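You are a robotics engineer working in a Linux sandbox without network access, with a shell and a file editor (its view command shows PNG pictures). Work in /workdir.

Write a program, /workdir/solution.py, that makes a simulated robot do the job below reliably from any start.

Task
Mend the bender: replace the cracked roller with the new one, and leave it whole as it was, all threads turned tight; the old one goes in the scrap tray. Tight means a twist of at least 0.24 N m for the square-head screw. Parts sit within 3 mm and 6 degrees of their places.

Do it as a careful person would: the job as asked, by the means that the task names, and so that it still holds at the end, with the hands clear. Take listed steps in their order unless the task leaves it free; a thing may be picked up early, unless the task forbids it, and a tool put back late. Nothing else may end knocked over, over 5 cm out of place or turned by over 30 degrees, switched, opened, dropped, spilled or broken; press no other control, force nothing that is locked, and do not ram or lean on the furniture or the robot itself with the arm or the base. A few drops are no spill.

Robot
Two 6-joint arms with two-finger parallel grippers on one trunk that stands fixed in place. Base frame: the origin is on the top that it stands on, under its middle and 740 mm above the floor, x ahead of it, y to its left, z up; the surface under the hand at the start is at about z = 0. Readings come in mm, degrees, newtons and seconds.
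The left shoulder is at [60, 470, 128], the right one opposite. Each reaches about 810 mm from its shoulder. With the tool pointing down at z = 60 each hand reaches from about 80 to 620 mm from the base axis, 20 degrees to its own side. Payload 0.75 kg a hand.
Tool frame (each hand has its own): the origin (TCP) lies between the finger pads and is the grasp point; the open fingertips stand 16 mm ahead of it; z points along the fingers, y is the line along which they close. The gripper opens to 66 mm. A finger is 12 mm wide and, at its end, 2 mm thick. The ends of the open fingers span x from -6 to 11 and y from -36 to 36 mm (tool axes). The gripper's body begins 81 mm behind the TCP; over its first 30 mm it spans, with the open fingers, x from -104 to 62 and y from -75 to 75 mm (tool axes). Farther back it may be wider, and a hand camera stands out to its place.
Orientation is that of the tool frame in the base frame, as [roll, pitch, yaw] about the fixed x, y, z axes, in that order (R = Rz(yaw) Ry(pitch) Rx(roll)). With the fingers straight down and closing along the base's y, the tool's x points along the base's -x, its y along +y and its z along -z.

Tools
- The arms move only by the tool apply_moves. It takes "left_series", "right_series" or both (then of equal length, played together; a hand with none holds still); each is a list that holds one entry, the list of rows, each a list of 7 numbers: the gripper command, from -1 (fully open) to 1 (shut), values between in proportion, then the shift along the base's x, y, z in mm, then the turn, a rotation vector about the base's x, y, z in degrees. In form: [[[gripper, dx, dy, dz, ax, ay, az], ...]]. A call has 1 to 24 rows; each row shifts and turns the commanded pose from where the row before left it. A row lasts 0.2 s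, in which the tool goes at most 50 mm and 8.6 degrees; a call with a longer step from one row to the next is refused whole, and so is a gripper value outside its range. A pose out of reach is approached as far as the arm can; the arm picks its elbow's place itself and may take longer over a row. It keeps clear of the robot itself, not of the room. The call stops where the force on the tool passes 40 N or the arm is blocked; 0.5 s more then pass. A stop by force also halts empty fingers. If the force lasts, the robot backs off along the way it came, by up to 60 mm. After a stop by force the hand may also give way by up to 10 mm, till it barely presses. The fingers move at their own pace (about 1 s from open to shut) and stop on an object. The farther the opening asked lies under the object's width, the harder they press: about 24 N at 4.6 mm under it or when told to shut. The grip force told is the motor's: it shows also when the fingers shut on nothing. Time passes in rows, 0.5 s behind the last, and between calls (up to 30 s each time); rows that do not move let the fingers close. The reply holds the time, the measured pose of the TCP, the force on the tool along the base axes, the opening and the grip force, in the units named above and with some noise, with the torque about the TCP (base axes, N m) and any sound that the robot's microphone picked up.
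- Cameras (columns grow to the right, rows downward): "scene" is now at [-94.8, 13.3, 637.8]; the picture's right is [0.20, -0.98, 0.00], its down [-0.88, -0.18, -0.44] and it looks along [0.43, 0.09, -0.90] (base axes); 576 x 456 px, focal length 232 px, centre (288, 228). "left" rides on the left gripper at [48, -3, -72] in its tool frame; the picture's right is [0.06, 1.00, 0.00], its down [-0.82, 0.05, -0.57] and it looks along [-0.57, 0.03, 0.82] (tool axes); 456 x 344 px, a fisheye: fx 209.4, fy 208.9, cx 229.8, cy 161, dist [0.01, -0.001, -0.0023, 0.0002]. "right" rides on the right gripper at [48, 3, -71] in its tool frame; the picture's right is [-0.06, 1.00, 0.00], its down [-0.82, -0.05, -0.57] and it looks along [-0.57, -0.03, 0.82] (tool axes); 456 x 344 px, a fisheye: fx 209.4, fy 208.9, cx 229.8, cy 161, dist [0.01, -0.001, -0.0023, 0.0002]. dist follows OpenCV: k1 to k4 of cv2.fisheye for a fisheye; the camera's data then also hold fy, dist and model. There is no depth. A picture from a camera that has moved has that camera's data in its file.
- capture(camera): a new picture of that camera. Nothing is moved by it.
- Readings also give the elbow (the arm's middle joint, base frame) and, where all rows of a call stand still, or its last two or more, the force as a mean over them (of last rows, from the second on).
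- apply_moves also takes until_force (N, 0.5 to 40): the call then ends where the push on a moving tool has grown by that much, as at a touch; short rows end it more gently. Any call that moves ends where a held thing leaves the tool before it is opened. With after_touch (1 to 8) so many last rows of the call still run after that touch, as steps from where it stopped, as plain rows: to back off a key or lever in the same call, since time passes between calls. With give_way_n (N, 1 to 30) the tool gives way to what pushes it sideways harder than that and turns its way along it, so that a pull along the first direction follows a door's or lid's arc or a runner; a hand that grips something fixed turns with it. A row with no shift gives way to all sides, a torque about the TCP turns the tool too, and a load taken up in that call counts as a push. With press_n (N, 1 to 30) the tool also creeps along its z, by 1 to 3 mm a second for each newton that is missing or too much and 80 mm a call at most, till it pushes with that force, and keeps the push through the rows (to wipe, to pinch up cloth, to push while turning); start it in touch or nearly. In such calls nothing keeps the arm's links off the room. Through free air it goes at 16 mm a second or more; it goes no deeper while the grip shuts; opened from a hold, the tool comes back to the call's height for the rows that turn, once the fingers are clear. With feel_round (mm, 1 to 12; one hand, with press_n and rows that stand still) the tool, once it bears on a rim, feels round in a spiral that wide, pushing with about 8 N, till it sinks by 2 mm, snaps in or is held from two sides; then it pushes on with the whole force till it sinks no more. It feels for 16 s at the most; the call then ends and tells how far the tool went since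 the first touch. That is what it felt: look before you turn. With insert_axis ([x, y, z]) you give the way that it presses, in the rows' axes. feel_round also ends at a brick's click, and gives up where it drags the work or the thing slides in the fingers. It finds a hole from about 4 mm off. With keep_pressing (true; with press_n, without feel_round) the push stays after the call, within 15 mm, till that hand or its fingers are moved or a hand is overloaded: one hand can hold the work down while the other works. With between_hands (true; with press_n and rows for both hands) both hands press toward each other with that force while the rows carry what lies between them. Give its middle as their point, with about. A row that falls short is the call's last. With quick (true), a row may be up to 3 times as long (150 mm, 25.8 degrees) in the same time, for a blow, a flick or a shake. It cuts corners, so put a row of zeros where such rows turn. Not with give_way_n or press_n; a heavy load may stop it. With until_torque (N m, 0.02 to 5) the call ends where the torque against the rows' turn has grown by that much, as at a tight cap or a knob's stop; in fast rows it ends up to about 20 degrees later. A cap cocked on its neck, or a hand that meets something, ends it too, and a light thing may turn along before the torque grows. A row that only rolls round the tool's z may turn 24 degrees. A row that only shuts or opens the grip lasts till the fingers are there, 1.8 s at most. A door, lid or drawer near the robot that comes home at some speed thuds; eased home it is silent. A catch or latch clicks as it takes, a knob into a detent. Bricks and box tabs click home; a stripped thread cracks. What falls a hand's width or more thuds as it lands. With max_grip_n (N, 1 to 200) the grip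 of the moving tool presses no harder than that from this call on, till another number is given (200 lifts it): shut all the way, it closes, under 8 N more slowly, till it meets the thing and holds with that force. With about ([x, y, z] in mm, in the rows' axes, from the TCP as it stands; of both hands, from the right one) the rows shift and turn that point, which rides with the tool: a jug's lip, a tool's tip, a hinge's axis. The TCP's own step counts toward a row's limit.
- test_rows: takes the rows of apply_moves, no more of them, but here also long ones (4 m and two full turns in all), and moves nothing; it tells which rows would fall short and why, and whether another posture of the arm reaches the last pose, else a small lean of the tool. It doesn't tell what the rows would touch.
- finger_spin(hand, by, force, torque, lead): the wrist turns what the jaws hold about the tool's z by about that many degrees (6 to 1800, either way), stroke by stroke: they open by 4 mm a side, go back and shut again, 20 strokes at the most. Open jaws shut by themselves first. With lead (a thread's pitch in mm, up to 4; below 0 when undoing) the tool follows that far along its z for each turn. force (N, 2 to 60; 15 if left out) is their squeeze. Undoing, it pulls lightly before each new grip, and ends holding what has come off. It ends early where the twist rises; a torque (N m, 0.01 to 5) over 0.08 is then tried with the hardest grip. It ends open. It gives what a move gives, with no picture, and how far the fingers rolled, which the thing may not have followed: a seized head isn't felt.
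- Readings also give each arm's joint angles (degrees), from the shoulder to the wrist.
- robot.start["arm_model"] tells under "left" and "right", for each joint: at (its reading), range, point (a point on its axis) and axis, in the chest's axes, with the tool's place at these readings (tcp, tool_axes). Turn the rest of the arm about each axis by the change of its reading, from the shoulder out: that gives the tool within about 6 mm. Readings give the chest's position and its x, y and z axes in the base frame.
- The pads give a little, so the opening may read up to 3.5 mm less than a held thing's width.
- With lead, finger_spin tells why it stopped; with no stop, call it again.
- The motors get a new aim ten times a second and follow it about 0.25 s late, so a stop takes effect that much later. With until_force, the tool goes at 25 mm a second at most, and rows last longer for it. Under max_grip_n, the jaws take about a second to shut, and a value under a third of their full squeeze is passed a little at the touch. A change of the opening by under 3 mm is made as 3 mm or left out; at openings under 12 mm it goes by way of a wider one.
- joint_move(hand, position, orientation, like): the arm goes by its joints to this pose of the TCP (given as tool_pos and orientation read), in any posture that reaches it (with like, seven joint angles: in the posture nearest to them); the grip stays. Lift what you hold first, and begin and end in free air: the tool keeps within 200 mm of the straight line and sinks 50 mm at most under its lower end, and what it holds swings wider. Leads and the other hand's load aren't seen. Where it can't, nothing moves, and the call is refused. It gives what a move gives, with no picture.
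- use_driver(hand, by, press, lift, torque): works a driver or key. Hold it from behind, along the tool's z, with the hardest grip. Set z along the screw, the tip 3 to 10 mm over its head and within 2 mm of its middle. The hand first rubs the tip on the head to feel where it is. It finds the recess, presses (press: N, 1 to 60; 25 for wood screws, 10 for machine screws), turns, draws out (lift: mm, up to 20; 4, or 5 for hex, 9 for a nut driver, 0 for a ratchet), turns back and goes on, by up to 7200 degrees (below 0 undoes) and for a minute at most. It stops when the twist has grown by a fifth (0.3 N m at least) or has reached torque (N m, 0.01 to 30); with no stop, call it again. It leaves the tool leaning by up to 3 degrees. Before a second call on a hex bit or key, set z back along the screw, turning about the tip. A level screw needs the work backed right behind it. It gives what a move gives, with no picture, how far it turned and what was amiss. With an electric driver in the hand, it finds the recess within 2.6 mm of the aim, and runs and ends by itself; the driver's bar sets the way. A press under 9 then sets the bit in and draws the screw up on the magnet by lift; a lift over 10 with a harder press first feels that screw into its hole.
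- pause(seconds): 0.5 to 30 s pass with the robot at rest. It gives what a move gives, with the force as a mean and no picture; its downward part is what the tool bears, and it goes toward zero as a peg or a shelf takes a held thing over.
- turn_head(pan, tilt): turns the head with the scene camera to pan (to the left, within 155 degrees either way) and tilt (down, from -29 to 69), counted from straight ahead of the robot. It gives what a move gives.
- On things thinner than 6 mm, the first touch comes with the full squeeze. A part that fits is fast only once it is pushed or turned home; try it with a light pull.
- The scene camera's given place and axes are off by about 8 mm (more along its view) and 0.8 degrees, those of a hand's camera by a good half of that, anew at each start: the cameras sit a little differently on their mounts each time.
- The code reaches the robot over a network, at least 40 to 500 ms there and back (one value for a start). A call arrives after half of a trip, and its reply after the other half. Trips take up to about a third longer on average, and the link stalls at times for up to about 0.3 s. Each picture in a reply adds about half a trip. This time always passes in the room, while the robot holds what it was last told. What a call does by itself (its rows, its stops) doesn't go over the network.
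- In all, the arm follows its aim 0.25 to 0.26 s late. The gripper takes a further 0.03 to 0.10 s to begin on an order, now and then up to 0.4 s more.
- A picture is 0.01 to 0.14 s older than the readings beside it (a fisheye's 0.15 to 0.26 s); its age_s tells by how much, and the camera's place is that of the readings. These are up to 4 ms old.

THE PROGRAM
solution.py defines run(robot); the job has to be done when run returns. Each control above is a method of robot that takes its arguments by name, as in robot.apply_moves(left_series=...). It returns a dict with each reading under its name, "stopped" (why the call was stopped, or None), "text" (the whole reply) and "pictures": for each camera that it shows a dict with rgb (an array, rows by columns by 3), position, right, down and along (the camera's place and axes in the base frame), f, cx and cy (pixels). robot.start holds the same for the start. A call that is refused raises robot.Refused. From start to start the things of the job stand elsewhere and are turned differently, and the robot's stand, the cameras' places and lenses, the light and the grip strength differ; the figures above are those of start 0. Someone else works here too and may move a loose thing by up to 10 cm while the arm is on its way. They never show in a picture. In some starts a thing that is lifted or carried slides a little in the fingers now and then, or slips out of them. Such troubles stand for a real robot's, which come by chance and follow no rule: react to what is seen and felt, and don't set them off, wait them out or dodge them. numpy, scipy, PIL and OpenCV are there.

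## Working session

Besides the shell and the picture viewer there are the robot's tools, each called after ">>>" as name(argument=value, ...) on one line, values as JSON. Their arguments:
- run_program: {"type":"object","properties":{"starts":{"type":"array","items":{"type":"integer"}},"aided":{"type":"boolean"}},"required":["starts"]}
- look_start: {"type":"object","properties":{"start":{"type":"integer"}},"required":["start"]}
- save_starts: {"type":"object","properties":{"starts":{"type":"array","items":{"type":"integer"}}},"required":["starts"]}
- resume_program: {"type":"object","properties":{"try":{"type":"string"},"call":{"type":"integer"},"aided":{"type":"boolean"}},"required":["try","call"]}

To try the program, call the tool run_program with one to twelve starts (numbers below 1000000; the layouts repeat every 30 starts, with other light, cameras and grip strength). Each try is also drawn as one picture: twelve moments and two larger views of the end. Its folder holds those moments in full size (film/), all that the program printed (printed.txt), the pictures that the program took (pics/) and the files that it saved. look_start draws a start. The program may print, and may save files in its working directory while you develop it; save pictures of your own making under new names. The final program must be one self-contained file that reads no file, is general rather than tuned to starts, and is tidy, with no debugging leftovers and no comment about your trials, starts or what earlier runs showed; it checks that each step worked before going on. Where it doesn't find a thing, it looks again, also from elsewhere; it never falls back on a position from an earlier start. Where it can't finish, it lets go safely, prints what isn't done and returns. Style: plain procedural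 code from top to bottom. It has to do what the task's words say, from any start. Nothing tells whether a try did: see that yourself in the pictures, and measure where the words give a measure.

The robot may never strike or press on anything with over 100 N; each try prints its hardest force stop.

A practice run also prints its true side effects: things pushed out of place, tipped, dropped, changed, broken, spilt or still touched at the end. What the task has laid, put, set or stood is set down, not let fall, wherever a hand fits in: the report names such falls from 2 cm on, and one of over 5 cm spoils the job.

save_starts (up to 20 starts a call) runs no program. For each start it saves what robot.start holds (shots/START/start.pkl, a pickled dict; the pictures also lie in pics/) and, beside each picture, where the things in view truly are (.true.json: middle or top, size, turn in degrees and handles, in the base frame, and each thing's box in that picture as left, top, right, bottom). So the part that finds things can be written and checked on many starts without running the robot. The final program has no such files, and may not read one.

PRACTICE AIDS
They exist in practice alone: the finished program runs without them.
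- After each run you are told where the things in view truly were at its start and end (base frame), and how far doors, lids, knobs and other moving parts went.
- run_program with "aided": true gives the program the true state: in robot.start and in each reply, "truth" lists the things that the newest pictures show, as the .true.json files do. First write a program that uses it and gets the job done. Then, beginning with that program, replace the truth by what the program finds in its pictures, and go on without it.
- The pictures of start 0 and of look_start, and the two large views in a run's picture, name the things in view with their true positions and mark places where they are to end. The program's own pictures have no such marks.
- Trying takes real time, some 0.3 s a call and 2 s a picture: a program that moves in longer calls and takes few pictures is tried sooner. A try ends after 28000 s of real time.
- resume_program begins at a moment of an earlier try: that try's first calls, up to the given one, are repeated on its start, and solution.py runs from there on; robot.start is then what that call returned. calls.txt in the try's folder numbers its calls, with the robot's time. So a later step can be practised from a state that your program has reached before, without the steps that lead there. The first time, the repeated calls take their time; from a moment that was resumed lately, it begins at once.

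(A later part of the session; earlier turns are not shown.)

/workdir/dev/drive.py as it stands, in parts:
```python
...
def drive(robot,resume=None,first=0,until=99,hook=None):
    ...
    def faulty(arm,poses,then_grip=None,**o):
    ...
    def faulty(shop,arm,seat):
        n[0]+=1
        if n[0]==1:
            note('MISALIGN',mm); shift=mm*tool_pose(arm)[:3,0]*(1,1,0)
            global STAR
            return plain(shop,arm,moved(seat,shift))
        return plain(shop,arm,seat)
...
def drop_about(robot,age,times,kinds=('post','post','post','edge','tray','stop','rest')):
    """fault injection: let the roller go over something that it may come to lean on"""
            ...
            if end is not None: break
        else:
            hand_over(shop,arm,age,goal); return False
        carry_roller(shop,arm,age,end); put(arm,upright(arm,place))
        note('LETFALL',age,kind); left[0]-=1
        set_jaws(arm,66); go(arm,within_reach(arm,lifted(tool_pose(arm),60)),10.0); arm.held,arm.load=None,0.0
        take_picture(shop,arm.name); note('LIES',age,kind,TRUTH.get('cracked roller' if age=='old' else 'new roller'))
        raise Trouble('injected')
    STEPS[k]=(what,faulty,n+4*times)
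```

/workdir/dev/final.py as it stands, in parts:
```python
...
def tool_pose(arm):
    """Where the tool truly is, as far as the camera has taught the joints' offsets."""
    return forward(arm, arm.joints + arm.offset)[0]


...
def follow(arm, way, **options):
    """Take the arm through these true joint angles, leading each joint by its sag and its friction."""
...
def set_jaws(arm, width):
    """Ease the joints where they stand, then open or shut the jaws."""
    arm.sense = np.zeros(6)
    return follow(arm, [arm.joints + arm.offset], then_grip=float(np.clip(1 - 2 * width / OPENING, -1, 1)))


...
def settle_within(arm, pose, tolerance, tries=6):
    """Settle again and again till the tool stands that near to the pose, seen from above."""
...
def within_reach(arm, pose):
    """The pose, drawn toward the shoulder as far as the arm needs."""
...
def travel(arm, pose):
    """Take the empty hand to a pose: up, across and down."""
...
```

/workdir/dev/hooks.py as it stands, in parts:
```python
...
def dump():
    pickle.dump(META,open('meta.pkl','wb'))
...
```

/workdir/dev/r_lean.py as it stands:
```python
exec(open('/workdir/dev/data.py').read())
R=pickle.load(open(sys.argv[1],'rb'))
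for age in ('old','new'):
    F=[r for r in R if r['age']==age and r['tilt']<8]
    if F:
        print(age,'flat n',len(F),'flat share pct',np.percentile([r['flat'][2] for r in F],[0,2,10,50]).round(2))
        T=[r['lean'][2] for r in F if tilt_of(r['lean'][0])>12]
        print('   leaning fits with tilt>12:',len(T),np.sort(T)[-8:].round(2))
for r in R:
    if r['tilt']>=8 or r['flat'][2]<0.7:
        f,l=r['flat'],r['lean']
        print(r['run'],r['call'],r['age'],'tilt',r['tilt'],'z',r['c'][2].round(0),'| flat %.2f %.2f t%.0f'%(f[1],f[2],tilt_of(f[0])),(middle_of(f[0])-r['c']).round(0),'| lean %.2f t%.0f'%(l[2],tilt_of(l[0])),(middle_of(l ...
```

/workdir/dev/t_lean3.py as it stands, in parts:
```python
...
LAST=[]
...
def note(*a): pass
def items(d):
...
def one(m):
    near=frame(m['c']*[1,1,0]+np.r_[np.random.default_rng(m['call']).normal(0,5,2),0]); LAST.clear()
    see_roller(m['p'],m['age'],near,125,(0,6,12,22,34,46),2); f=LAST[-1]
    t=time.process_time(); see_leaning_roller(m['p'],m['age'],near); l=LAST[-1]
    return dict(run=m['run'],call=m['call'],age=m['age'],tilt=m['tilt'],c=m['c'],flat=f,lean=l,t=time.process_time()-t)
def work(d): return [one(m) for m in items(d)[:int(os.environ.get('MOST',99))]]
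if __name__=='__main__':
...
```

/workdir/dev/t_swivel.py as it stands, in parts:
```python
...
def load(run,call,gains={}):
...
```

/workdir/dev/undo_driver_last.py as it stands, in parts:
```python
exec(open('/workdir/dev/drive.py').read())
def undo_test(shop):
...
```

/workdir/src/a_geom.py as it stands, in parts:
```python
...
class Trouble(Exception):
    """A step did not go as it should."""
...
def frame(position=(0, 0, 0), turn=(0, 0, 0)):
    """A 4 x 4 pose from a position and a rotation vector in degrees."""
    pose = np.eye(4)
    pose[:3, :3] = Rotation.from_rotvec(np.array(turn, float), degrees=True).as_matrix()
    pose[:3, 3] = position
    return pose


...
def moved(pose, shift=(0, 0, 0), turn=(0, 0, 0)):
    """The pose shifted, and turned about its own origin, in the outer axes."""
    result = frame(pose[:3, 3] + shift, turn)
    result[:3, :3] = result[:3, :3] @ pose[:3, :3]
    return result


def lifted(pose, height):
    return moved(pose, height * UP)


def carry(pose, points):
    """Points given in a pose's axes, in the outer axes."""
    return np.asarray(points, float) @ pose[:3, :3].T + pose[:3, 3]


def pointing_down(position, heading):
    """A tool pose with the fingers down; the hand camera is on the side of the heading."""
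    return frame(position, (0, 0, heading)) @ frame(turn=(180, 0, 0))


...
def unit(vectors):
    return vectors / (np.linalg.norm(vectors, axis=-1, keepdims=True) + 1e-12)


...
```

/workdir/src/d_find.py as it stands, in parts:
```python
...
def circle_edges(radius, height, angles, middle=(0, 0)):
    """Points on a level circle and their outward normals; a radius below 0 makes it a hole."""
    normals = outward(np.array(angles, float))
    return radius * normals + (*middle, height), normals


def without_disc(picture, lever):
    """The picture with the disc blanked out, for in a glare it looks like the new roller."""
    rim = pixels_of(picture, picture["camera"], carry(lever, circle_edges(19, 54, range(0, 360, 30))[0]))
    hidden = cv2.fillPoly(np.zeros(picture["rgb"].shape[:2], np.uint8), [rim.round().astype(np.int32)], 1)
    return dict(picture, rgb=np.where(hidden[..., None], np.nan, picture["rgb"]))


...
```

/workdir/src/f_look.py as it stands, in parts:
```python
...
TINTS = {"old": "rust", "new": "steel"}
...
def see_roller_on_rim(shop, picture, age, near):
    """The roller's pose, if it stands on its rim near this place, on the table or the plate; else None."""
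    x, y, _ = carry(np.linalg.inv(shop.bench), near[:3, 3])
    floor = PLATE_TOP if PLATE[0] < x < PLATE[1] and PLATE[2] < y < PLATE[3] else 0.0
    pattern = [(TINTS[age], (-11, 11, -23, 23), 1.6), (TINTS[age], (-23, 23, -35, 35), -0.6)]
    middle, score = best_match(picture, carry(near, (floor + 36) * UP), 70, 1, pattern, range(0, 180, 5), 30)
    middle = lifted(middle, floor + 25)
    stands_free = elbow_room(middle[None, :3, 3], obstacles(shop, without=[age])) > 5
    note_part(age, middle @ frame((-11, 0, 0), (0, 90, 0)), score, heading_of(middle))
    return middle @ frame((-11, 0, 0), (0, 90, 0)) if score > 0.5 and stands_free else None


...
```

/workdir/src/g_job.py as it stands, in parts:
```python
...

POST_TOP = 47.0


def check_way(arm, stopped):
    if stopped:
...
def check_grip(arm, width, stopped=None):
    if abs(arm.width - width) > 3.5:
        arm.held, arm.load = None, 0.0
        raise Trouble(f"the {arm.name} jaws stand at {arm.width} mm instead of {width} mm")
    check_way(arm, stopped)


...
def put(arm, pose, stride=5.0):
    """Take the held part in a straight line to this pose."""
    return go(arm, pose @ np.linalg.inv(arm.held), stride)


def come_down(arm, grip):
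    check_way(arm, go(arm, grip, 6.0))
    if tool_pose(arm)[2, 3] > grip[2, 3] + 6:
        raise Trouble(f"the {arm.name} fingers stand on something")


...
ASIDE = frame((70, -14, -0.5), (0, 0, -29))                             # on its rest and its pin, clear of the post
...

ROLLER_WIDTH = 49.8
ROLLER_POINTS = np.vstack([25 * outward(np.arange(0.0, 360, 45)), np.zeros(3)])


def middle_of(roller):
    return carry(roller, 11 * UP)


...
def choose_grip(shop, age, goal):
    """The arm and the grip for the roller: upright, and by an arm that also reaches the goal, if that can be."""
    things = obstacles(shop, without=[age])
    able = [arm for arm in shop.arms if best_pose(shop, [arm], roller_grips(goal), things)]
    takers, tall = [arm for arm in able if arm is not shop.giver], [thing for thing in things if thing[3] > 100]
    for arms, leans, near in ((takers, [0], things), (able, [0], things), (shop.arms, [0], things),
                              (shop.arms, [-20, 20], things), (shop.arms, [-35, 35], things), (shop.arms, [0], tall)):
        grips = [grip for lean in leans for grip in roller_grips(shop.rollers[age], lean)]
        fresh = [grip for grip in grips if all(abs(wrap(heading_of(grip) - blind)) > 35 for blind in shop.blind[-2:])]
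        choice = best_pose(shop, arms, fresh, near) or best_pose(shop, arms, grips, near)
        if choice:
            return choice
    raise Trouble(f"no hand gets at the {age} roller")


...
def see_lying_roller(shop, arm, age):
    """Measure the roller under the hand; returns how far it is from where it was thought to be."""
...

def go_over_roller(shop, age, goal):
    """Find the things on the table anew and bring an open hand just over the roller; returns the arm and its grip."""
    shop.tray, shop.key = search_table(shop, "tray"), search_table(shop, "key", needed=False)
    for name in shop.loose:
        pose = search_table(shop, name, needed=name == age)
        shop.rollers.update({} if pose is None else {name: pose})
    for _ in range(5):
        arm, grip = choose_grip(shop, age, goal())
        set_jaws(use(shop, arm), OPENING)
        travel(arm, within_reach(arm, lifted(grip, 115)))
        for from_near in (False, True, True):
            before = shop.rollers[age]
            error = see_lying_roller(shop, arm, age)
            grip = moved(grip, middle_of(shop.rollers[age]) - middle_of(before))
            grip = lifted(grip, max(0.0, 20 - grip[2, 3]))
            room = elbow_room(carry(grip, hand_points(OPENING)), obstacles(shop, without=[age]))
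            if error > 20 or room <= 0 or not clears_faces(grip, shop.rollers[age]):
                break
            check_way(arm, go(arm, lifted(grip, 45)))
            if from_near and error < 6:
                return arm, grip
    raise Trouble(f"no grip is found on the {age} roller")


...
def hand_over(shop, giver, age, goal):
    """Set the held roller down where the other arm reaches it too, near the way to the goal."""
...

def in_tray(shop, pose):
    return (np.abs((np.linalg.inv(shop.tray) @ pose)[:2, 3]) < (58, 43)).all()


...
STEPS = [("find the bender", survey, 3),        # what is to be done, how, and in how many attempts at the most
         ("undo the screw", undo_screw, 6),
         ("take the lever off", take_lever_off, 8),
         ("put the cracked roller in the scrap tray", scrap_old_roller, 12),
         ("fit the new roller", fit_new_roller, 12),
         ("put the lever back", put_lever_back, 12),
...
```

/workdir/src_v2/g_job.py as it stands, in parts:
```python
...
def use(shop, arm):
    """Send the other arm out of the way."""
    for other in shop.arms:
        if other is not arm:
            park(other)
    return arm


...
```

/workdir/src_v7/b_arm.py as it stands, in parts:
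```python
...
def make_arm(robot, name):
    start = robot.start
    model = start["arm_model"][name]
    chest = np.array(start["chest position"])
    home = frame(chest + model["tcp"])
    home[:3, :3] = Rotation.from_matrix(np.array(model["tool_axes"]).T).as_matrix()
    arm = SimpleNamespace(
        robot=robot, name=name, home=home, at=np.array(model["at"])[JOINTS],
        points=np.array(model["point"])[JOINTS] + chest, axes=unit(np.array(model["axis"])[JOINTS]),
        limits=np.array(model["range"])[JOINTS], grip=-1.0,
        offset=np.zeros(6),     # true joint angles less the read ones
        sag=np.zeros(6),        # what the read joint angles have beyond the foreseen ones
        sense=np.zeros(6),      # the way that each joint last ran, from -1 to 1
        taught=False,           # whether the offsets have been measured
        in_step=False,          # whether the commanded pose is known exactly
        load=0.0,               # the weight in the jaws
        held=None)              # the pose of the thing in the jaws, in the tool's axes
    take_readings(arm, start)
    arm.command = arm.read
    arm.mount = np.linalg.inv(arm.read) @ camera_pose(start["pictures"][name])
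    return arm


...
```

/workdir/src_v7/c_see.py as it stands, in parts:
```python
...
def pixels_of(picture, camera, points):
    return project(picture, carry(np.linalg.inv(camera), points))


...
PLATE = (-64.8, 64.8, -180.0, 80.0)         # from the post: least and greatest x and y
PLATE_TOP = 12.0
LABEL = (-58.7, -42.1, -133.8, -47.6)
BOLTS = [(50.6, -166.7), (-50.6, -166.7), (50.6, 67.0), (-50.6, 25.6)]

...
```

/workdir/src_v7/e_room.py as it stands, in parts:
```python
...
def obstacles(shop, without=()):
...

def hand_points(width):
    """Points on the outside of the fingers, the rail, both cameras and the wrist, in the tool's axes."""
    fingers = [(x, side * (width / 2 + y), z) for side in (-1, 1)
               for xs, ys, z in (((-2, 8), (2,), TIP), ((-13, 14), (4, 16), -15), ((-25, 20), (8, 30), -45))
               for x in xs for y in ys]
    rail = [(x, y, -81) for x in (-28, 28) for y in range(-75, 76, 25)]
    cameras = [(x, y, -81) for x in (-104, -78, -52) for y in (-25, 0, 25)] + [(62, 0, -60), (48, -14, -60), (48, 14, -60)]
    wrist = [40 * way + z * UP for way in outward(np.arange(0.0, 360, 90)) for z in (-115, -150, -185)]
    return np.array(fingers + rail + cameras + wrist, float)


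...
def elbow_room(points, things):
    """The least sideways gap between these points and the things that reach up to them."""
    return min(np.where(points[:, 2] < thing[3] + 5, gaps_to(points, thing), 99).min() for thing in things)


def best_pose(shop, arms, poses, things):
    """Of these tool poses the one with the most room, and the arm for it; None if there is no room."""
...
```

View /workdir/pics/v1.png

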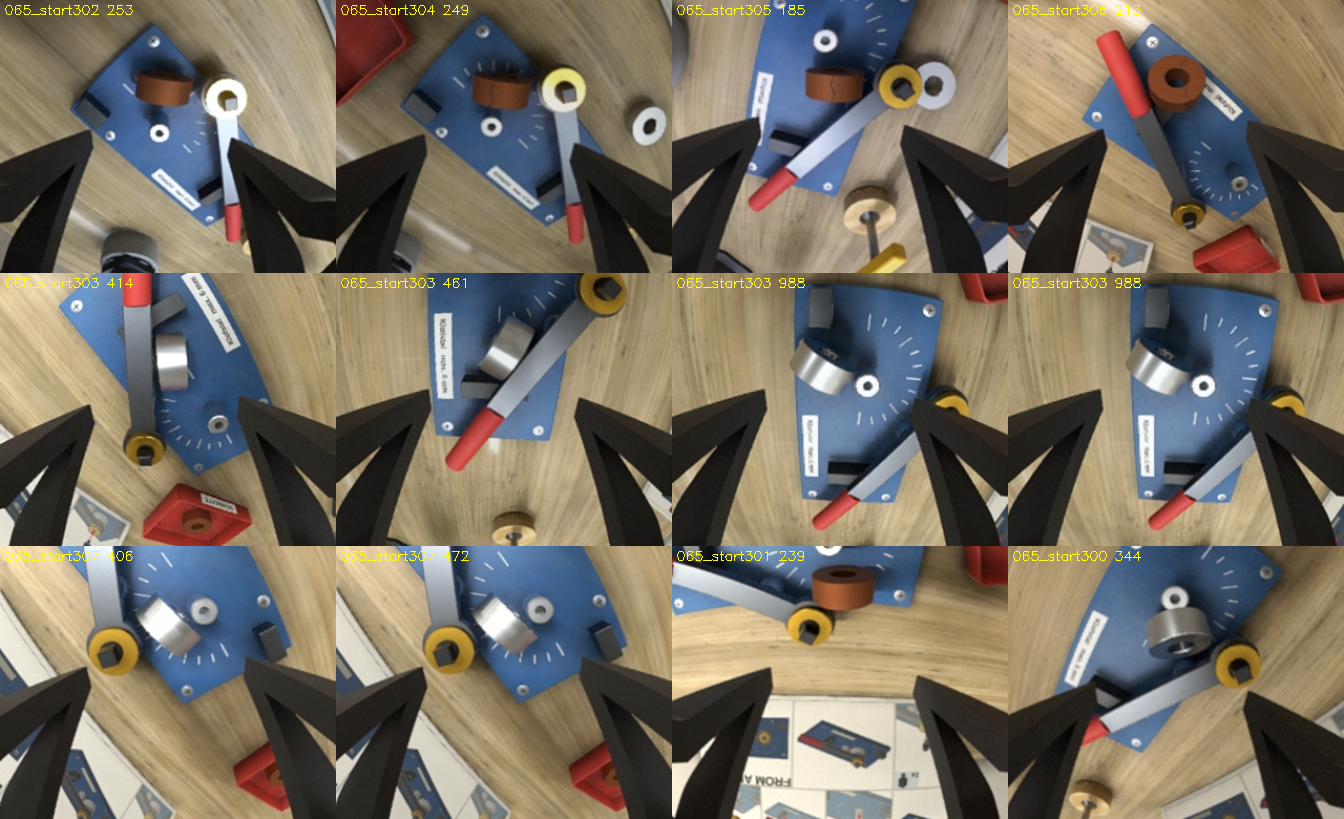

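```bash
cd /workdir && python3 - <<'E'
s=open('dev/t_lean3.py').read()
s=s.replace("def work(d): return [one(m) for m in items(d)[:int(os.environ.get('MOST',99))]]","""def thin(ms):
    out=[]; n={}
    for m in ms:
        k=tuple(m['c'].round(-1)); n[k]=n.get(k,0)+1
        if m['tilt']>=8 and n[k]<=8: out.append(m)
    return out
def work(d): return [one(m) for m in (thin(items(d)) if os.environ.get('THIN') else items(d)[:int(os.environ.get('MOST',99))])]""")
open('dev/t_lean3.py','w').write(s)
E
cat > /tmp/mk.py <<'E'
__name__='x'
exec(open('/workdir/dev/t_lean3.py').read())
D=sum([thin(items(d)) for d in sorted(glob.glob('/workdir/runs/065_*'))],[])
pickle.dump(D,open('/tmp/lean65.pkl','wb')); print(len(D))
E
python3 /tmp/mk.py; OMP_NUM_THREADS=1 THIN=1 timeout 500 python3 dev/t_lean3.py /tmp/l4.pkl '065_*' && python3 dev/r_lean.py /tmp/l4.pkl | grep -v "tilt 90"
```

```text
116
116 1.387554935974138
065_start300 344 new tilt 52 z 38.0 | flat 0.29 0.26 t0 [ 1.  1. -3.] | lean 0.37 t42 [-8. 10. -6.]
065_start300 349 new tilt 52 z 38.0 | flat 0.32 0.31 t1 [ 6.  5. 12.] | lean 0.62 t60 [1. 2. 1.]
065_start300 353 new tilt 52 z 38.0 | flat 0.28 0.30 t0 [ 2.  2. -5.] | lean 0.34 t35 [ 13.  11. -30.]
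065_start300 401 new tilt 52 z 38.0 | flat 0.27 0.27 t0 [ 1.  2. -3.] | lean 0.41 t42 [-9. 10. -7.]
065_start300 405 new tilt 52 z 38.0 | flat 0.34 0.26 t1 [3. 3. 2.] | lean 0.62 t60 [1. 3. 3.]
065_start300 409 new tilt 52 z 38.0 | flat 0.46 0.39 t1 [2. 1. 2.] | lean 0.73 t51 [1. 0. 2.]
065_start300 413 new tilt 52 z 38.0 | flat 0.61 0.38 t2 [  2.  -3. -26.] | lean 0.77 t52 [ 1. -0.  1.]
065_start300 416 new tilt 52 z 38.0 | flat 0.61 0.36 t4 [ 5. -3. -6.] | lean 0.76 t54 [2. 0. 1.]
065_start300 476 new tilt 50 z 38.0 | flat 0.34 0.36 t0 [-1. -1. -1.] | lean 0.80 t50 [-0. -1.  1.]
065_start300 481 new tilt 50 z 38.0 | flat 0.52 0.38 t3 [  0.  -2. -35.] | lean 0.81 t50 [-0. -1. -0.]
065_start300 485 new tilt 50 z 38.0 | flat 0.51 0.33 t2 [ -2.  -4. -13.] | lean 0.82 t51 [-0. -1.  1.]
065_start301 361 new tilt 20 z 19.0 | flat 0.81 0.70 t2 [-3. -1.  0.] | lean 0.71 t5 [-2. -2. -0.]
065_start301 365 new tilt 20 z 19.0 | flat 0.64 0.73 t7 [-3. -2.  1.] | lean 0.82 t16 [-1. -2. -0.]
065_start301 391 new tilt 20 z 19.0 | flat 0.84 0.73 t3 [-3. -1.  2.] | lean 0.84 t25 [-1. -0.  3.]
065_start301 394 new tilt 20 z 19.0 | flat 0.61 0.72 t7 [-4. -1.  2.] | lean 0.84 t13 [-3. -2.  2.]
065_start301 420 new tilt 17 z 18.0 | flat 0.85 0.70 t3 [-1. -2.  0.] | lean 0.77 t24 [ 2. -2.  0.]
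065_start301 424 new tilt 17 z 18.0 | flat 0.59 0.68 t6 [-0. -3.  0.] | lean 0.80 t20 [ 1. -4. -1.]
065_start302 137 old tilt 51 z 38.0 | flat 0.35 0.28 t1 [-1. -1. -5.] | lean 0.76 t50 [-1.  0.  1.]
065_start302 142 old tilt 51 z 38.0 | flat 0.37 0.29 t0 [-0. -0. -7.] | lean 0.81 t50 [-1. -0. -0.]
065_start302 146 old tilt 51 z 38.0 | flat 0.29 0.20 t1 [-0.  0. -5.] | lean 0.32 t52 [ 1.  0. -3.]
065_start302 151 old tilt 51 z 38.0 | flat 0.33 0.28 t0 [-1. -1. -7.] | lean 0.79 t50 [-0. -0.  0.]
065_start302 155 old tilt 51 z 38.0 | flat 0.29 0.23 t0 [-0. -1. -6.] | lean 0.32 t66 [-1. -3. -1.]
065_start303 135 old tilt 21 z 19.0 | flat 0.88 0.77 t2 [-3. -0. -1.] | lean 0.79 t4 [-3. -0. -1.]
065_start303 139 old tilt 21 z 19.0 | flat 0.76 0.77 t6 [-3. -0.  1.] | lean 0.82 t11 [-2. -0.  0.]
065_start303 164 old tilt 36 z 35.0 | flat 0.54 0.44 t1 [-2.  2. -1.] | lean 0.74 t37 [ 0.  0. -1.]
065_start303 169 old tilt 36 z 35.0 | flat 0.53 0.42 t2 [-2.  1. -4.] | lean 0.73 t36 [ 0.  1. -3.]
065_start303 173 old tilt 36 z 35.0 | flat 0.42 0.32 t2 [ -2.   1. -11.] | lean 0.67 t35 [-1.  1. -1.]
065_start304 207 old tilt 18 z 18.0 | flat 0.87 0.77 t3 [-2. -4.  2.] | lean 0.78 t6 [-1. -4.  1.]
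065_start304 211 old tilt 18 z 18.0 | flat 0.83 0.70 t7 [-1. -4.  2.] | lean 0.83 t28 [ 1. -4.  2.]
065_start306 204 old tilt 41 z 37.0 | flat 0.68 0.47 t3 [ -2.   0. -22.] | lean 0.75 t43 [ 1. -1. -1.]
065_start306 209 old tilt 41 z 37.0 | flat 0.78 0.53 t4 [ -1.  -2. -20.] | lean 0.81 t43 [ 1. -1. -1.]
065_start306 213 old tilt 41 z 37.0 | flat 0.78 0.54 t4 [ -2.  -2. -19.] | lean 0.81 t43 [ 1. -1. -2.]
065_start306 217 old tilt 41 z 37.0 | flat 0.77 0.47 t1 [-1. -3. -5.] | lean 0.79 t43 [ 1. -1. -2.]
065_start306 221 old tilt 41 z 37.0 | flat 0.76 0.44 t0 [-1. -3. -5.] | lean 0.73 t43 [ 1. -1. -2.]
065_start306 231 old tilt 41 z 37.0 | flat 0.68 0.44 t2 [ -2.   1. -26.] | lean 0.80 t42 [ 1. -1. -1.]
065_start306 236 old tilt 41 z 37.0 | flat 0.79 0.57 t3 [ -1.  -2. -20.] | lean 0.76 t43 [ 1. -1. -2.]
065_start306 240 old tilt 41 z 37.0 | flat 0.77 0.56 t3 [ -1.  -2. -20.] | lean 0.79 t43 [ 1. -1. -2.]
065_start307 334 new tilt 26 z 55.0 | flat 0.64 0.43 t1 [-4.  4. -2.] | lean 0.72 t25 [ 1. -0.  3.]
065_start307 339 new tilt 26 z 55.0 | flat 0.87 0.81 t2 [-4.  1. -2.] | lean 0.80 t3 [-5.  1. -1.]
065_start307 343 new tilt 26 z 55.0 | flat 0.75 0.74 t8 [-3. -0. -0.] | lean 0.78 t12 [-3. -0. -1.]
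065_start307 880 new tilt 28 z 33.0 | flat 0.57 0.40 t5 [ 11.  -7. -36.] | lean 0.75 t26 [-1.  1. -0.]
065_start307 885 new tilt 28 z 33.0 | flat 0.96 0.78 t3 [3. 0. 1.] | lean 0.80 t7 [3. 1. 0.]
065_start307 889 new tilt 28 z 33.0 | flat 0.81 0.72 t9 [2. 0. 1.] | lean 0.76 t14 [1. 1. 0.]
```

```bash
cd /workdir && python3 - <<'E'
def sub(path, old, new, n=1):
    s=open(path).read(); assert s.count(old)==n,(path,old,s.count(old)); open(path,'w').write(s.replace(old,new))
sub('src/d_find.py','''def without_disc(picture, lever):
    """The picture with the disc blanked out, for in a glare it looks like the new roller."""
    rim = pixels_of(picture, picture["camera"], carry(lever, circle_edges(19, 54, range(0, 360, 30))[0]))
    hidden = cv2.fillPoly(np.zeros(picture["rgb"].shape[:2], np.uint8), [rim.round().astype(np.int32)], 1)
    return dict(picture, rgb=np.where(hidden[..., None], np.nan, picture["rgb"]))
''','''def blanked(picture, outline):
    """The picture without what lies within this outline."""
    rim = pixels_of(picture, picture["camera"], outline)
    hidden = cv2.fillPoly(np.zeros(picture["rgb"].shape[:2], np.uint8), [rim.round().astype(np.int32)], 1)
    return dict(picture, rgb=np.where(hidden[..., None], np.nan, picture["rgb"]))


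def without_disc(picture, lever):
    """The picture with the disc blanked out, for in a glare it looks like the new roller."""
    return blanked(picture, carry(lever, circle_edges(19, 54, range(0, 360, 30))[0]))
''')
sub('src/f_look.py','''    pattern = [(TINTS[age], (-11, 11, -23, 23), 1.6)''','''    bar = [(11 * side, y, 45) for side in (-1, 1) for y in range(-135, 1, 27)[::side]]
    for steel in (carry(shop.lever, bar), carry(shop.bench, circle_edges(10, POST_TOP, range(0, 360, 30))[0])):
        picture = blanked(picture, steel)
    pattern = [(TINTS[age], (-11, 11, -23, 23), 1.6)''')
sub('src/g_job.py','POST_TOP = 47.0\n\n\n','')
sub('src/c_see.py','PLATE_TOP = 12.0\n','PLATE_TOP = 12.0\nPOST_TOP = 47.0\n')
sub('src/b_arm.py','''        load=0.0,               # the weight in the jaws
''','''        load=0.0,               # the weight in the jaws
        span=0.0,               # how wide a held roller is between them
''')
s=open('src/g_job.py').read()
print(s[s.index('def go_over_roller'):s.index('def in_tray')])
print(s[:300])
E
cat > /tmp/t5.py <<'E'
__name__='x'
exec(open('/workdir/dev/t_lean3.py').read())
D=pickle.load(open('/tmp/lean65.pkl','rb')); real=blanked
for m in D:
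    if m['tilt']<80: continue
    shop=SimpleNamespace(bench=m['bench'],lever=m['bench']@ASIDE,tray=frame((900,0,0)),key=None,rollers={})
    near=frame(m['c']*[1,1,0]+np.r_[np.random.default_rng(m['call']).normal(0,6,2),0]); o=[]
    for blanked in (lambda p,o:p, real):
        r=see_roller_on_rim(shop,m['p'],m['age'],near); p,s,h=LAST[-1]; o.append(f"{s:.2f} h{h:.0f} {(middle_of(p)-m['c']).round(0)} {'ok' if r is not None else '--'}")
    print(m['run'],m['call'],m['age'],' | '.join(o))
E
python3 /tmp/t5.py
```

```text
def go_over_roller(shop, age, goal):
    """Find the things on the table anew and bring an open hand just over the roller; returns the arm and its grip."""
    shop.tray, shop.key = search_table(shop, "tray"), search_table(shop, "key", needed=False)
    for name in shop.loose:
        pose = search_table(shop, name, needed=name == age)
        shop.rollers.update({} if pose is None else {name: pose})
    for _ in range(5):
        arm, grip = choose_grip(shop, age, goal())
        set_jaws(use(shop, arm), OPENING)
        travel(arm, within_reach(arm, lifted(grip, 115)))
        for from_near in (False, True, True):
            before = shop.rollers[age]
            error = see_lying_roller(shop, arm, age)
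            grip = moved(grip, middle_of(shop.rollers[age]) - middle_of(before))
            grip = lifted(grip, max(0.0, 20 - grip[2, 3]))
            room = elbow_room(carry(grip, hand_points(OPENING)), obstacles(shop, without=[age]))
            if error > 20 or room <= 0 or not clears_faces(grip, shop.rollers[age]):
                break
            check_way(arm, go(arm, lifted(grip, 45)))
            if from_near and error < 6:
                return arm, grip
    raise Trouble(f"no grip is found on the {age} roller")


def see_held_roller(shop, arm, age, tilt=4.0):
    """Measure how the roller sits in the jaws; returns whether it shows near where it was."""
    picture = look(shop, arm)
    pose = see_roller(picture, age, held_pose(arm), 46, (-10, -5, 0, 5), tilt)
    if pose is not None:
        arm.held = np.linalg.inv(tool_pose(arm)) @ pose
    return pose is not None


def foothold(roller):
    """What to stand upright for a roller held aslant: as nearly its face as the hand can lean. It then settles on that."""
    slant = wrap(np.degrees(np.arctan2(roller[0, 2], roller[2, 2])) - 8, 180) + 8
    lean = np.clip(slant, -30, 45)
    return frame(middle_of(roller), (0, 180 + lean, 0)) @ frame((0, 0, -outward(abs(slant - lean)) @ (11, 25, 0)))


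def take_roller(shop, arm, age, grip):
    settle_within(arm, lifted(grip, 26), 2.0)
    come_down(arm, grip)
    check_grip(arm, ROLLER_WIDTH, set_jaws(arm, 0))
    arm.held, arm.load = np.linalg.inv(tool_pose(arm)) @ shop.rollers[age], 2.8
    shop.loose.add(age)
    if leans(shop.rollers[age]):
        arm.held = foothold(arm.held)
    else:
        see_held_roller(shop, arm, age, 0.5)


def pose_to_place(shop, arm, age, place):
    """The tool pose with the most room that stands the held roller on this place; None if there is none."""
    poses = [place @ frame(turn=(0, 0, heading)) @ np.linalg.inv(arm.held) for heading in range(0, 360, 15)]
    choice = best_pose(shop, [arm], poses, obstacles(shop, without=[age]))
    return choice and choice[1]


def carry_roller(shop, arm, age, end):
    """Lift the roller and carry it to just over this tool pose."""
    points = np.vstack([hand_points(ROLLER_WIDTH), carry(arm.held, ROLLER_POINTS)])
    way = low_way(arm, end, points, obstacles(shop, without=[age]))
    for extra in (0, 6):
        check_grip(arm, ROLLER_WIDTH, go(arm, lifted(way[0], extra), 6.0))
        if tool_pose(arm)[2, 3] > way[0][2, 3] - 5:
            break
    check_grip(arm, ROLLER_WIDTH, follow(arm, way_through(arm, way[1:])))
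    see_held_roller(shop, arm, age)


def upright(arm, place):
    """The held roller's pose when it stands on this place, turned as it is now."""
    return frame(place[:3, 3], (0, 0, heading_of(held_pose(arm))))


def set_roller_down(shop, arm, age, place):
    place = upright(arm, place)
    check_grip(arm, ROLLER_WIDTH, put(arm, lifted(place, 10)))
    check_grip(arm, ROLLER_WIDTH, put(arm, lifted(place, -3), 4.0))
    note('down', held_pose(arm)[:3, 3], arm)
    shop.rollers[age] = place
    let_go(arm, 62, 45)


def hand_over(shop, giver, age, goal):
    """Set the held roller down where the other arm reaches it too, near the way to the goal."""
    shop.giver, taker = giver, next(arm for arm in shop.arms if arm is not giver)
    things, here = obstacles(shop, without=[age]), shop.rollers[age]
    places = [frame((x, y, 0)) for x in range(110, 400, 20) for y in range(-80, 81, 20)]
    for place in sorted(places, key=lambda p: level_gap(p, here) + level_gap(p, goal) + abs(p[1, 3])):
        if elbow_room(carry(place, ROLLER_POINTS), things) > 22 and best_pose(shop, [taker], roller_grips(place), things):
            end = pose_to_place(shop, giver, age, place)
            if end is not None:
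                carry_roller(shop, giver, age, end)
                return set_roller_down(shop, giver, age, place)
    raise Trouble("there is no place to hand the roller over")





# ---------------------------------------------------------------- handling

def check_way(arm, stopped):
    if stopped:
        raise Trouble(f"the {arm.name} hand was stopped: {stopped}")


def check_grip(arm, width, stopped=None):
    if abs(arm.width - width) > 3.5:
        arm.held, arm.load
065_start300 176 old 0.88 h55 [-1. -0.  0.] ok | 0.88 h55 [-1. -0.  0.] ok
065_start300 182 old 0.83 h55 [0. 2. 0.] ok | 0.83 h55 [0. 2. 0.] ok
065_start300 186 old 0.75 h55 [2. 1. 0.] ok | 0.75 h55 [2. 1. 0.] ok
065_start300 574 new 0.66 h135 [ 1. -3.  0.] ok | 0.66 h135 [ 1. -3.  0.] ok
065_start300 578 new 0.63 h135 [ 2. -3.  0.] ok | 0.63 h135 [ 2. -3.  0.] ok
065_start300 583 new 0.64 h130 [ 1. -4.  0.] ok | 0.64 h130 [ 1. -4.  0.] ok
065_start300 587 new 0.62 h140 [ 3. -5.  0.] ok | 0.62 h140 [ 3. -5.  0.] ok
065_start301 141 old 0.83 h90 [ 2. -0.  1.] ok | 0.83 h90 [ 2. -0.  1.] ok
065_start301 146 old 0.80 h85 [-0. -2.  1.] ok | 0.80 h85 [-0. -2.  1.] ok
065_start301 149 old 0.67 h85 [4. 2. 1.] ok | 0.67 h85 [4. 2. 1.] ok
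065_start301 234 old 0.88 h5 [1. 3. 1.] ok | 0.88 h5 [1. 3. 1.] ok
065_start301 239 old 0.74 h10 [3. 1. 1.] ok | 0.74 h10 [3. 1. 1.] ok
065_start301 242 old 0.65 h10 [6. 1. 1.] ok | 0.65 h10 [6. 1. 1.] ok
065_start301 260 old 0.89 h5 [1. 3. 1.] ok | 0.89 h5 [1. 3. 1.] ok
065_start301 265 old 0.75 h5 [3. 0. 1.] ok | 0.75 h5 [3. 0. 1.] ok
065_start301 268 old 0.64 h10 [8. 0. 1.] ok | 0.63 h10 [8. 1. 1.] ok
065_start302 244 old 0.85 h40 [-0. -0.  1.] ok | 0.85 h40 [-0. -0.  1.] ok
065_start302 249 old 0.82 h40 [-0. -2.  1.] ok | 0.82 h40 [-0. -2.  1.] ok
065_start302 253 old 0.81 h40 [ 0. -2.  1.] ok | 0.81 h40 [ 0. -2.  1.] ok
065_start302 257 old 0.81 h40 [-0. -2.  1.] ok | 0.81 h40 [-0. -2.  1.] ok
065_start302 261 old 0.81 h40 [-0. -2.  1.] ok | 0.81 h40 [-0. -2.  1.] ok
065_start302 274 old 0.86 h40 [-0.  1.  1.] ok | 0.86 h40 [-0.  1.  1.] ok
065_start302 279 old 0.82 h40 [-0. -2.  1.] ok | 0.82 h40 [-0. -2.  1.] ok
065_start302 283 old 0.81 h40 [ 0. -2.  1.] ok | 0.81 h40 [ 0. -2.  1.] ok
065_start303 243 old 0.89 h20 [-3.  2.  0.] ok | 0.89 h20 [-3.  2.  0.] ok
065_start303 248 old 0.83 h25 [-1.  0.  0.] ok | 0.83 h25 [-1.  0.  0.] ok
065_start303 251 old 0.73 h20 [-1.  0.  0.] ok | 0.73 h20 [-1.  0.  0.] ok
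065_start303 414 new 0.44 h160 [-2. -1.  0.] -- | 0.75 h155 [ 1. -2.  0.] ok
065_start303 461 new 0.40 h75 [ -4. -36.   0.] -- | 0.73 h155 [ 2. -1.  0.] ok
065_start303 509 new 0.42 h60 [17.  3.  0.] -- | 0.74 h150 [ 2. -1.  0.] ok
065_start303 557 new 0.44 h155 [-2. -1.  0.] -- | 0.77 h155 [ 1. -3.  0.] ok
065_start303 605 new 0.42 h145 [  9. -35.   0.] -- | 0.72 h150 [ 2. -0.  0.] ok
065_start303 653 new 0.43 h55 [16.  2.  0.] -- | 0.78 h150 [ 1. -2.  0.] ok
065_start303 700 new 0.43 h155 [-1. -1.  0.] -- | 0.76 h155 [ 0. -2.  0.] ok
065_start303 748 new 0.50 h65 [ -8. -40.   0.] -- | 0.72 h150 [ 2. -1.  0.] ok
065_start303 988 new 0.63 h60 [-3. -2.  0.] ok | 0.70 h60 [ 1. -4.  0.] ok
065_start303 993 new 0.70 h60 [-2.  1.  0.] ok | 0.75 h60 [-2.  1.  0.] ok
065_start303 998 new 0.65 h60 [-2. -1.  0.] ok | 0.72 h60 [ 2. -3.  0.] ok
065_start303 1002 new 0.66 h60 [-2. -0.  0.] ok | 0.73 h60 [-1. -1.  0.] ok
065_start303 1006 new 0.66 h60 [-2. -1.  0.] ok | 0.73 h60 [-2. -1.  0.] ok
065_start303 1054 new 0.64 h60 [-2. -1.  0.] ok | 0.72 h60 [ 1. -3.  0.] ok
065_start303 1059 new 0.67 h60 [-2. -1.  0.] ok | 0.73 h60 [-1. -1.  0.] ok
065_start303 1063 new 0.68 h60 [-2. -1.  0.] ok | 0.74 h60 [-2. -1.  0.] ok
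065_start304 240 old 0.89 h40 [-2.  2.  0.] ok | 0.89 h40 [-2.  2.  0.] ok
065_start304 245 old 0.83 h40 [-2. -0.  0.] ok | 0.83 h40 [-2. -0.  0.] ok
065_start304 249 old 0.83 h40 [-1.  0.  0.] ok | 0.83 h40 [-1.  0.  0.] ok
065_start304 253 old 0.83 h40 [-1.  1.  0.] ok | 0.83 h40 [-1.  1.  0.] ok
065_start304 257 old 0.83 h40 [-1.  0.  0.] ok | 0.83 h40 [-1.  0.  0.] ok
065_start304 269 old 0.89 h40 [-1.  2.  0.] ok | 0.89 h40 [-1.  2.  0.] ok
065_start304 274 old 0.83 h40 [-1. -0.  0.] ok | 0.83 h40 [-1. -0.  0.] ok
065_start304 278 old 0.83 h40 [-2.  0.  0.] ok | 0.83 h40 [-2.  0.  0.] ok
065_start305 175 old 0.74 h105 [-1. -1.  0.] ok | 0.75 h105 [-1. -1.  0.] ok
065_start305 181 old 0.85 h105 [ 1. -2.  0.] ok | 0.85 h105 [ 1. -2.  0.] ok
065_start305 185 old 0.87 h105 [ 1. -2.  0.] ok | 0.87 h105 [ 1. -2.  0.] ok
065_start305 189 old 0.86 h105 [ 1. -2.  0.] ok | 0.86 h105 [ 1. -2.  0.] ok
065_start305 193 old 0.86 h105 [ 1. -2.  0.] ok | 0.86 h105 [ 1. -2.  0.] ok
065_start305 223 old 0.75 h105 [-1. -0.  0.] ok | 0.75 h105 [-1. -0.  0.] ok
065_start305 229 old 0.85 h105 [ 1. -1.  0.] ok | 0.85 h105 [ 1. -1.  0.] ok
065_start305 233 old 0.86 h105 [ 1. -2.  0.] ok | 0.86 h105 [ 1. -2.  0.] ok
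065_start306 143 old 0.83 h170 [ 2. -3.  1.] ok | 0.83 h170 [ 2. -3.  1.] ok
065_start306 147 old 0.69 h170 [-0. -3.  1.] ok | 0.69 h170 [-0. -3.  1.] ok
065_start307 169 old 0.89 h25 [-0.  2.  1.] ok | 0.89 h25 [-0.  2.  1.] ok
065_start307 174 old 0.83 h25 [-1. -1.  1.] ok | 0.83 h25 [-1. -1.  1.] ok
065_start307 178 old 0.84 h25 [-1. -1.  1.] ok | 0.84 h25 [-1. -1.  1.] ok
065_start307 182 old 0.74 h25 [-2. -0.  1.] ok | 0.74 h25 [-2. -0.  1.] ok
065_start307 406 new 0.67 h10 [2. 1. 0.] ok | 0.77 h15 [2. 0. 0.] ok
065_start307 411 new 0.66 h10 [3. 1. 0.] ok | 0.77 h15 [3. 0. 0.] ok
065_start307 415 new 0.65 h10 [3. 1. 0.] ok | 0.75 h15 [ 3. -0.  0.] ok
065_start307 419 new 0.60 h15 [4. 1. 0.] ok | 0.69 h15 [4. 1. 0.] ok
065_start307 472 new 0.66 h10 [2. 0. 0.] ok | 0.77 h15 [ 2. -0.  0.] ok
065_start307 477 new 0.66 h15 [3. 1. 0.] ok | 0.77 h15 [3. 0. 0.] ok
065_start307 481 new 0.65 h10 [3. 1. 0.] ok | 0.76 h15 [3. 0. 0.] ok
065_start307 485 new 0.59 h10 [4. 1. 0.] ok | 0.69 h15 [4. 1. 0.] ok
```

```bash
cd /workdir && python3 - <<'E'
def sub(path, old, new, n=1):
    s=open(path).read(); assert s.count(old)==n,(path,old,s.count(old)); open(path,'w').write(s.replace(old,new))
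G='src/g_job.py'
sub(G,'ROLLER_WIDTH = 49.8\n','ROLLER_WIDTH = 49.8\nROLLER_THICKNESS = 21.8\n')
sub(G,'''            error = see_lying_roller(shop, arm, age)
            grip = moved(''','''            error = see_lying_roller(shop, arm, age)
            if hemmed_in(shop, age):
                pull_clear(shop, age, goal())
                break
            grip = moved(''')
sub(G,'''def go_over_roller(''','''def hemmed_in(shop, age):
    """Whether the roller stands on its rim with no room for a finger before or behind it."""
    roller = shop.rollers[age]
    fingers = middle_of(roller) + np.outer((-35, 35), unit(np.cross(roller[:3, 2], UP))) - 8 * UP
    return roller[2, 2] < 0.3 and elbow_room(fingers, obstacles(shop, without=[age])) < 15


def pull_clear(shop, age, goal):
    """Pinch a hemmed-in roller by the top of its faces, and stand it in the open."""
    middle, axis = middle_of(shop.rollers[age]), shop.rollers[age][:3, 2]
    heading = np.degrees(np.arctan2(axis[1], axis[0]))
    pinches = [pointing_down(middle + 28 * UP, heading + side) @ frame((-2, 0, 0)) for side in (-90, 90)]
    choice = best_pose(shop, shop.arms, pinches, tall_things(shop))
    if not choice:
        raise Trouble(f"no hand gets at the {age} roller")
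    arm, pinch = choice
    set_jaws(use(shop, arm), OPENING)
    travel(arm, within_reach(arm, lifted(pinch, 70)))
    if see_lying_roller(shop, arm, age) < 12 and hemmed_in(shop, age):
        set_jaws(arm, 44)
        shut_on_roller(shop, arm, age, moved(pinch, middle_of(shop.rollers[age]) - middle), ROLLER_THICKNESS)
        note('PINCHED', age, arm)
        arm.held = frame(middle_of(arm.held), (0, 180, 0)) @ frame((0, 0, -25))
        hand_over(shop, arm, age, goal)


def go_over_roller(''')
sub(G,'''def take_roller(shop, arm, age, grip):
    settle_within(arm, lifted(grip, 26), 2.0)
    come_down(arm, grip)
    check_grip(arm, ROLLER_WIDTH, set_jaws(arm, 0))
    arm.held, arm.load = np.linalg.inv(tool_pose(arm)) @ shop.rollers[age], 2.8
    shop.loose.add(age)
''','''def shut_on_roller(shop, arm, age, grip, span):
    settle_within(arm, lifted(grip, 26), 2.0)
    come_down(arm, grip)
    check_grip(arm, span, set_jaws(arm, 0))
    arm.held, arm.load, arm.span = np.linalg.inv(tool_pose(arm)) @ shop.rollers[age], 2.8, span
    shop.loose.add(age)


def take_roller(shop, arm, age, grip):
    shut_on_roller(shop, arm, age, grip, ROLLER_WIDTH)
''')
sub(G,'hand_points(ROLLER_WIDTH), carry(arm.held','hand_points(arm.span), carry(arm.held')
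sub(G,'check_grip(arm, ROLLER_WIDTH, go(arm, lifted(way[0]','check_grip(arm, arm.span, go(arm, lifted(way[0]')
sub(G,'check_grip(arm, ROLLER_WIDTH, follow(','check_grip(arm, arm.span, follow(')
sub(G,'check_grip(arm, ROLLER_WIDTH, put(arm, lifted(place,','check_grip(arm, arm.span, put(arm, lifted(place,',2)
sub(G,'''    takers, tall = [arm for arm in able if arm is not shop.giver], [thing for thing in things if thing[3] > 100]
''','''    takers = [arm for arm in able if arm is not shop.giver]
''')
sub(G,'(shop.arms, [0], tall)):','(shop.arms, [0], tall_things(shop))):')
sub('src/e_room.py','def hand_points(','''def tall_things(shop):
    return [thing for thing in obstacles(shop) if thing[3] > 100]


def hand_points(''')
sub('dev/drive.py',"    STEPS[k]=(what,faulty,n+4*times)","""    def bounded(shop):
        if seen[0]!=left[0]: seen[:]=[left[0],0]
        seen[1]+=1
        if seen[1]>(7 if left[0] else 9): raise SystemError('stuck')
        return faulty(shop)
    seen=[times,0]
    STEPS[k]=(what,bounded,60)""")
E
cat > solution.py <<'E'
exec(open('/workdir/dev/drive.py').read())
def run(robot):
    drop_about(robot,'old',3); drop_about(robot,'new',3)
    try: drive(robot,until=5)
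    except SystemError: print('STUCK')
E
python3 -c "exec(open('/workdir/dev/lib.py').read())"
```

```text
(no output)
```

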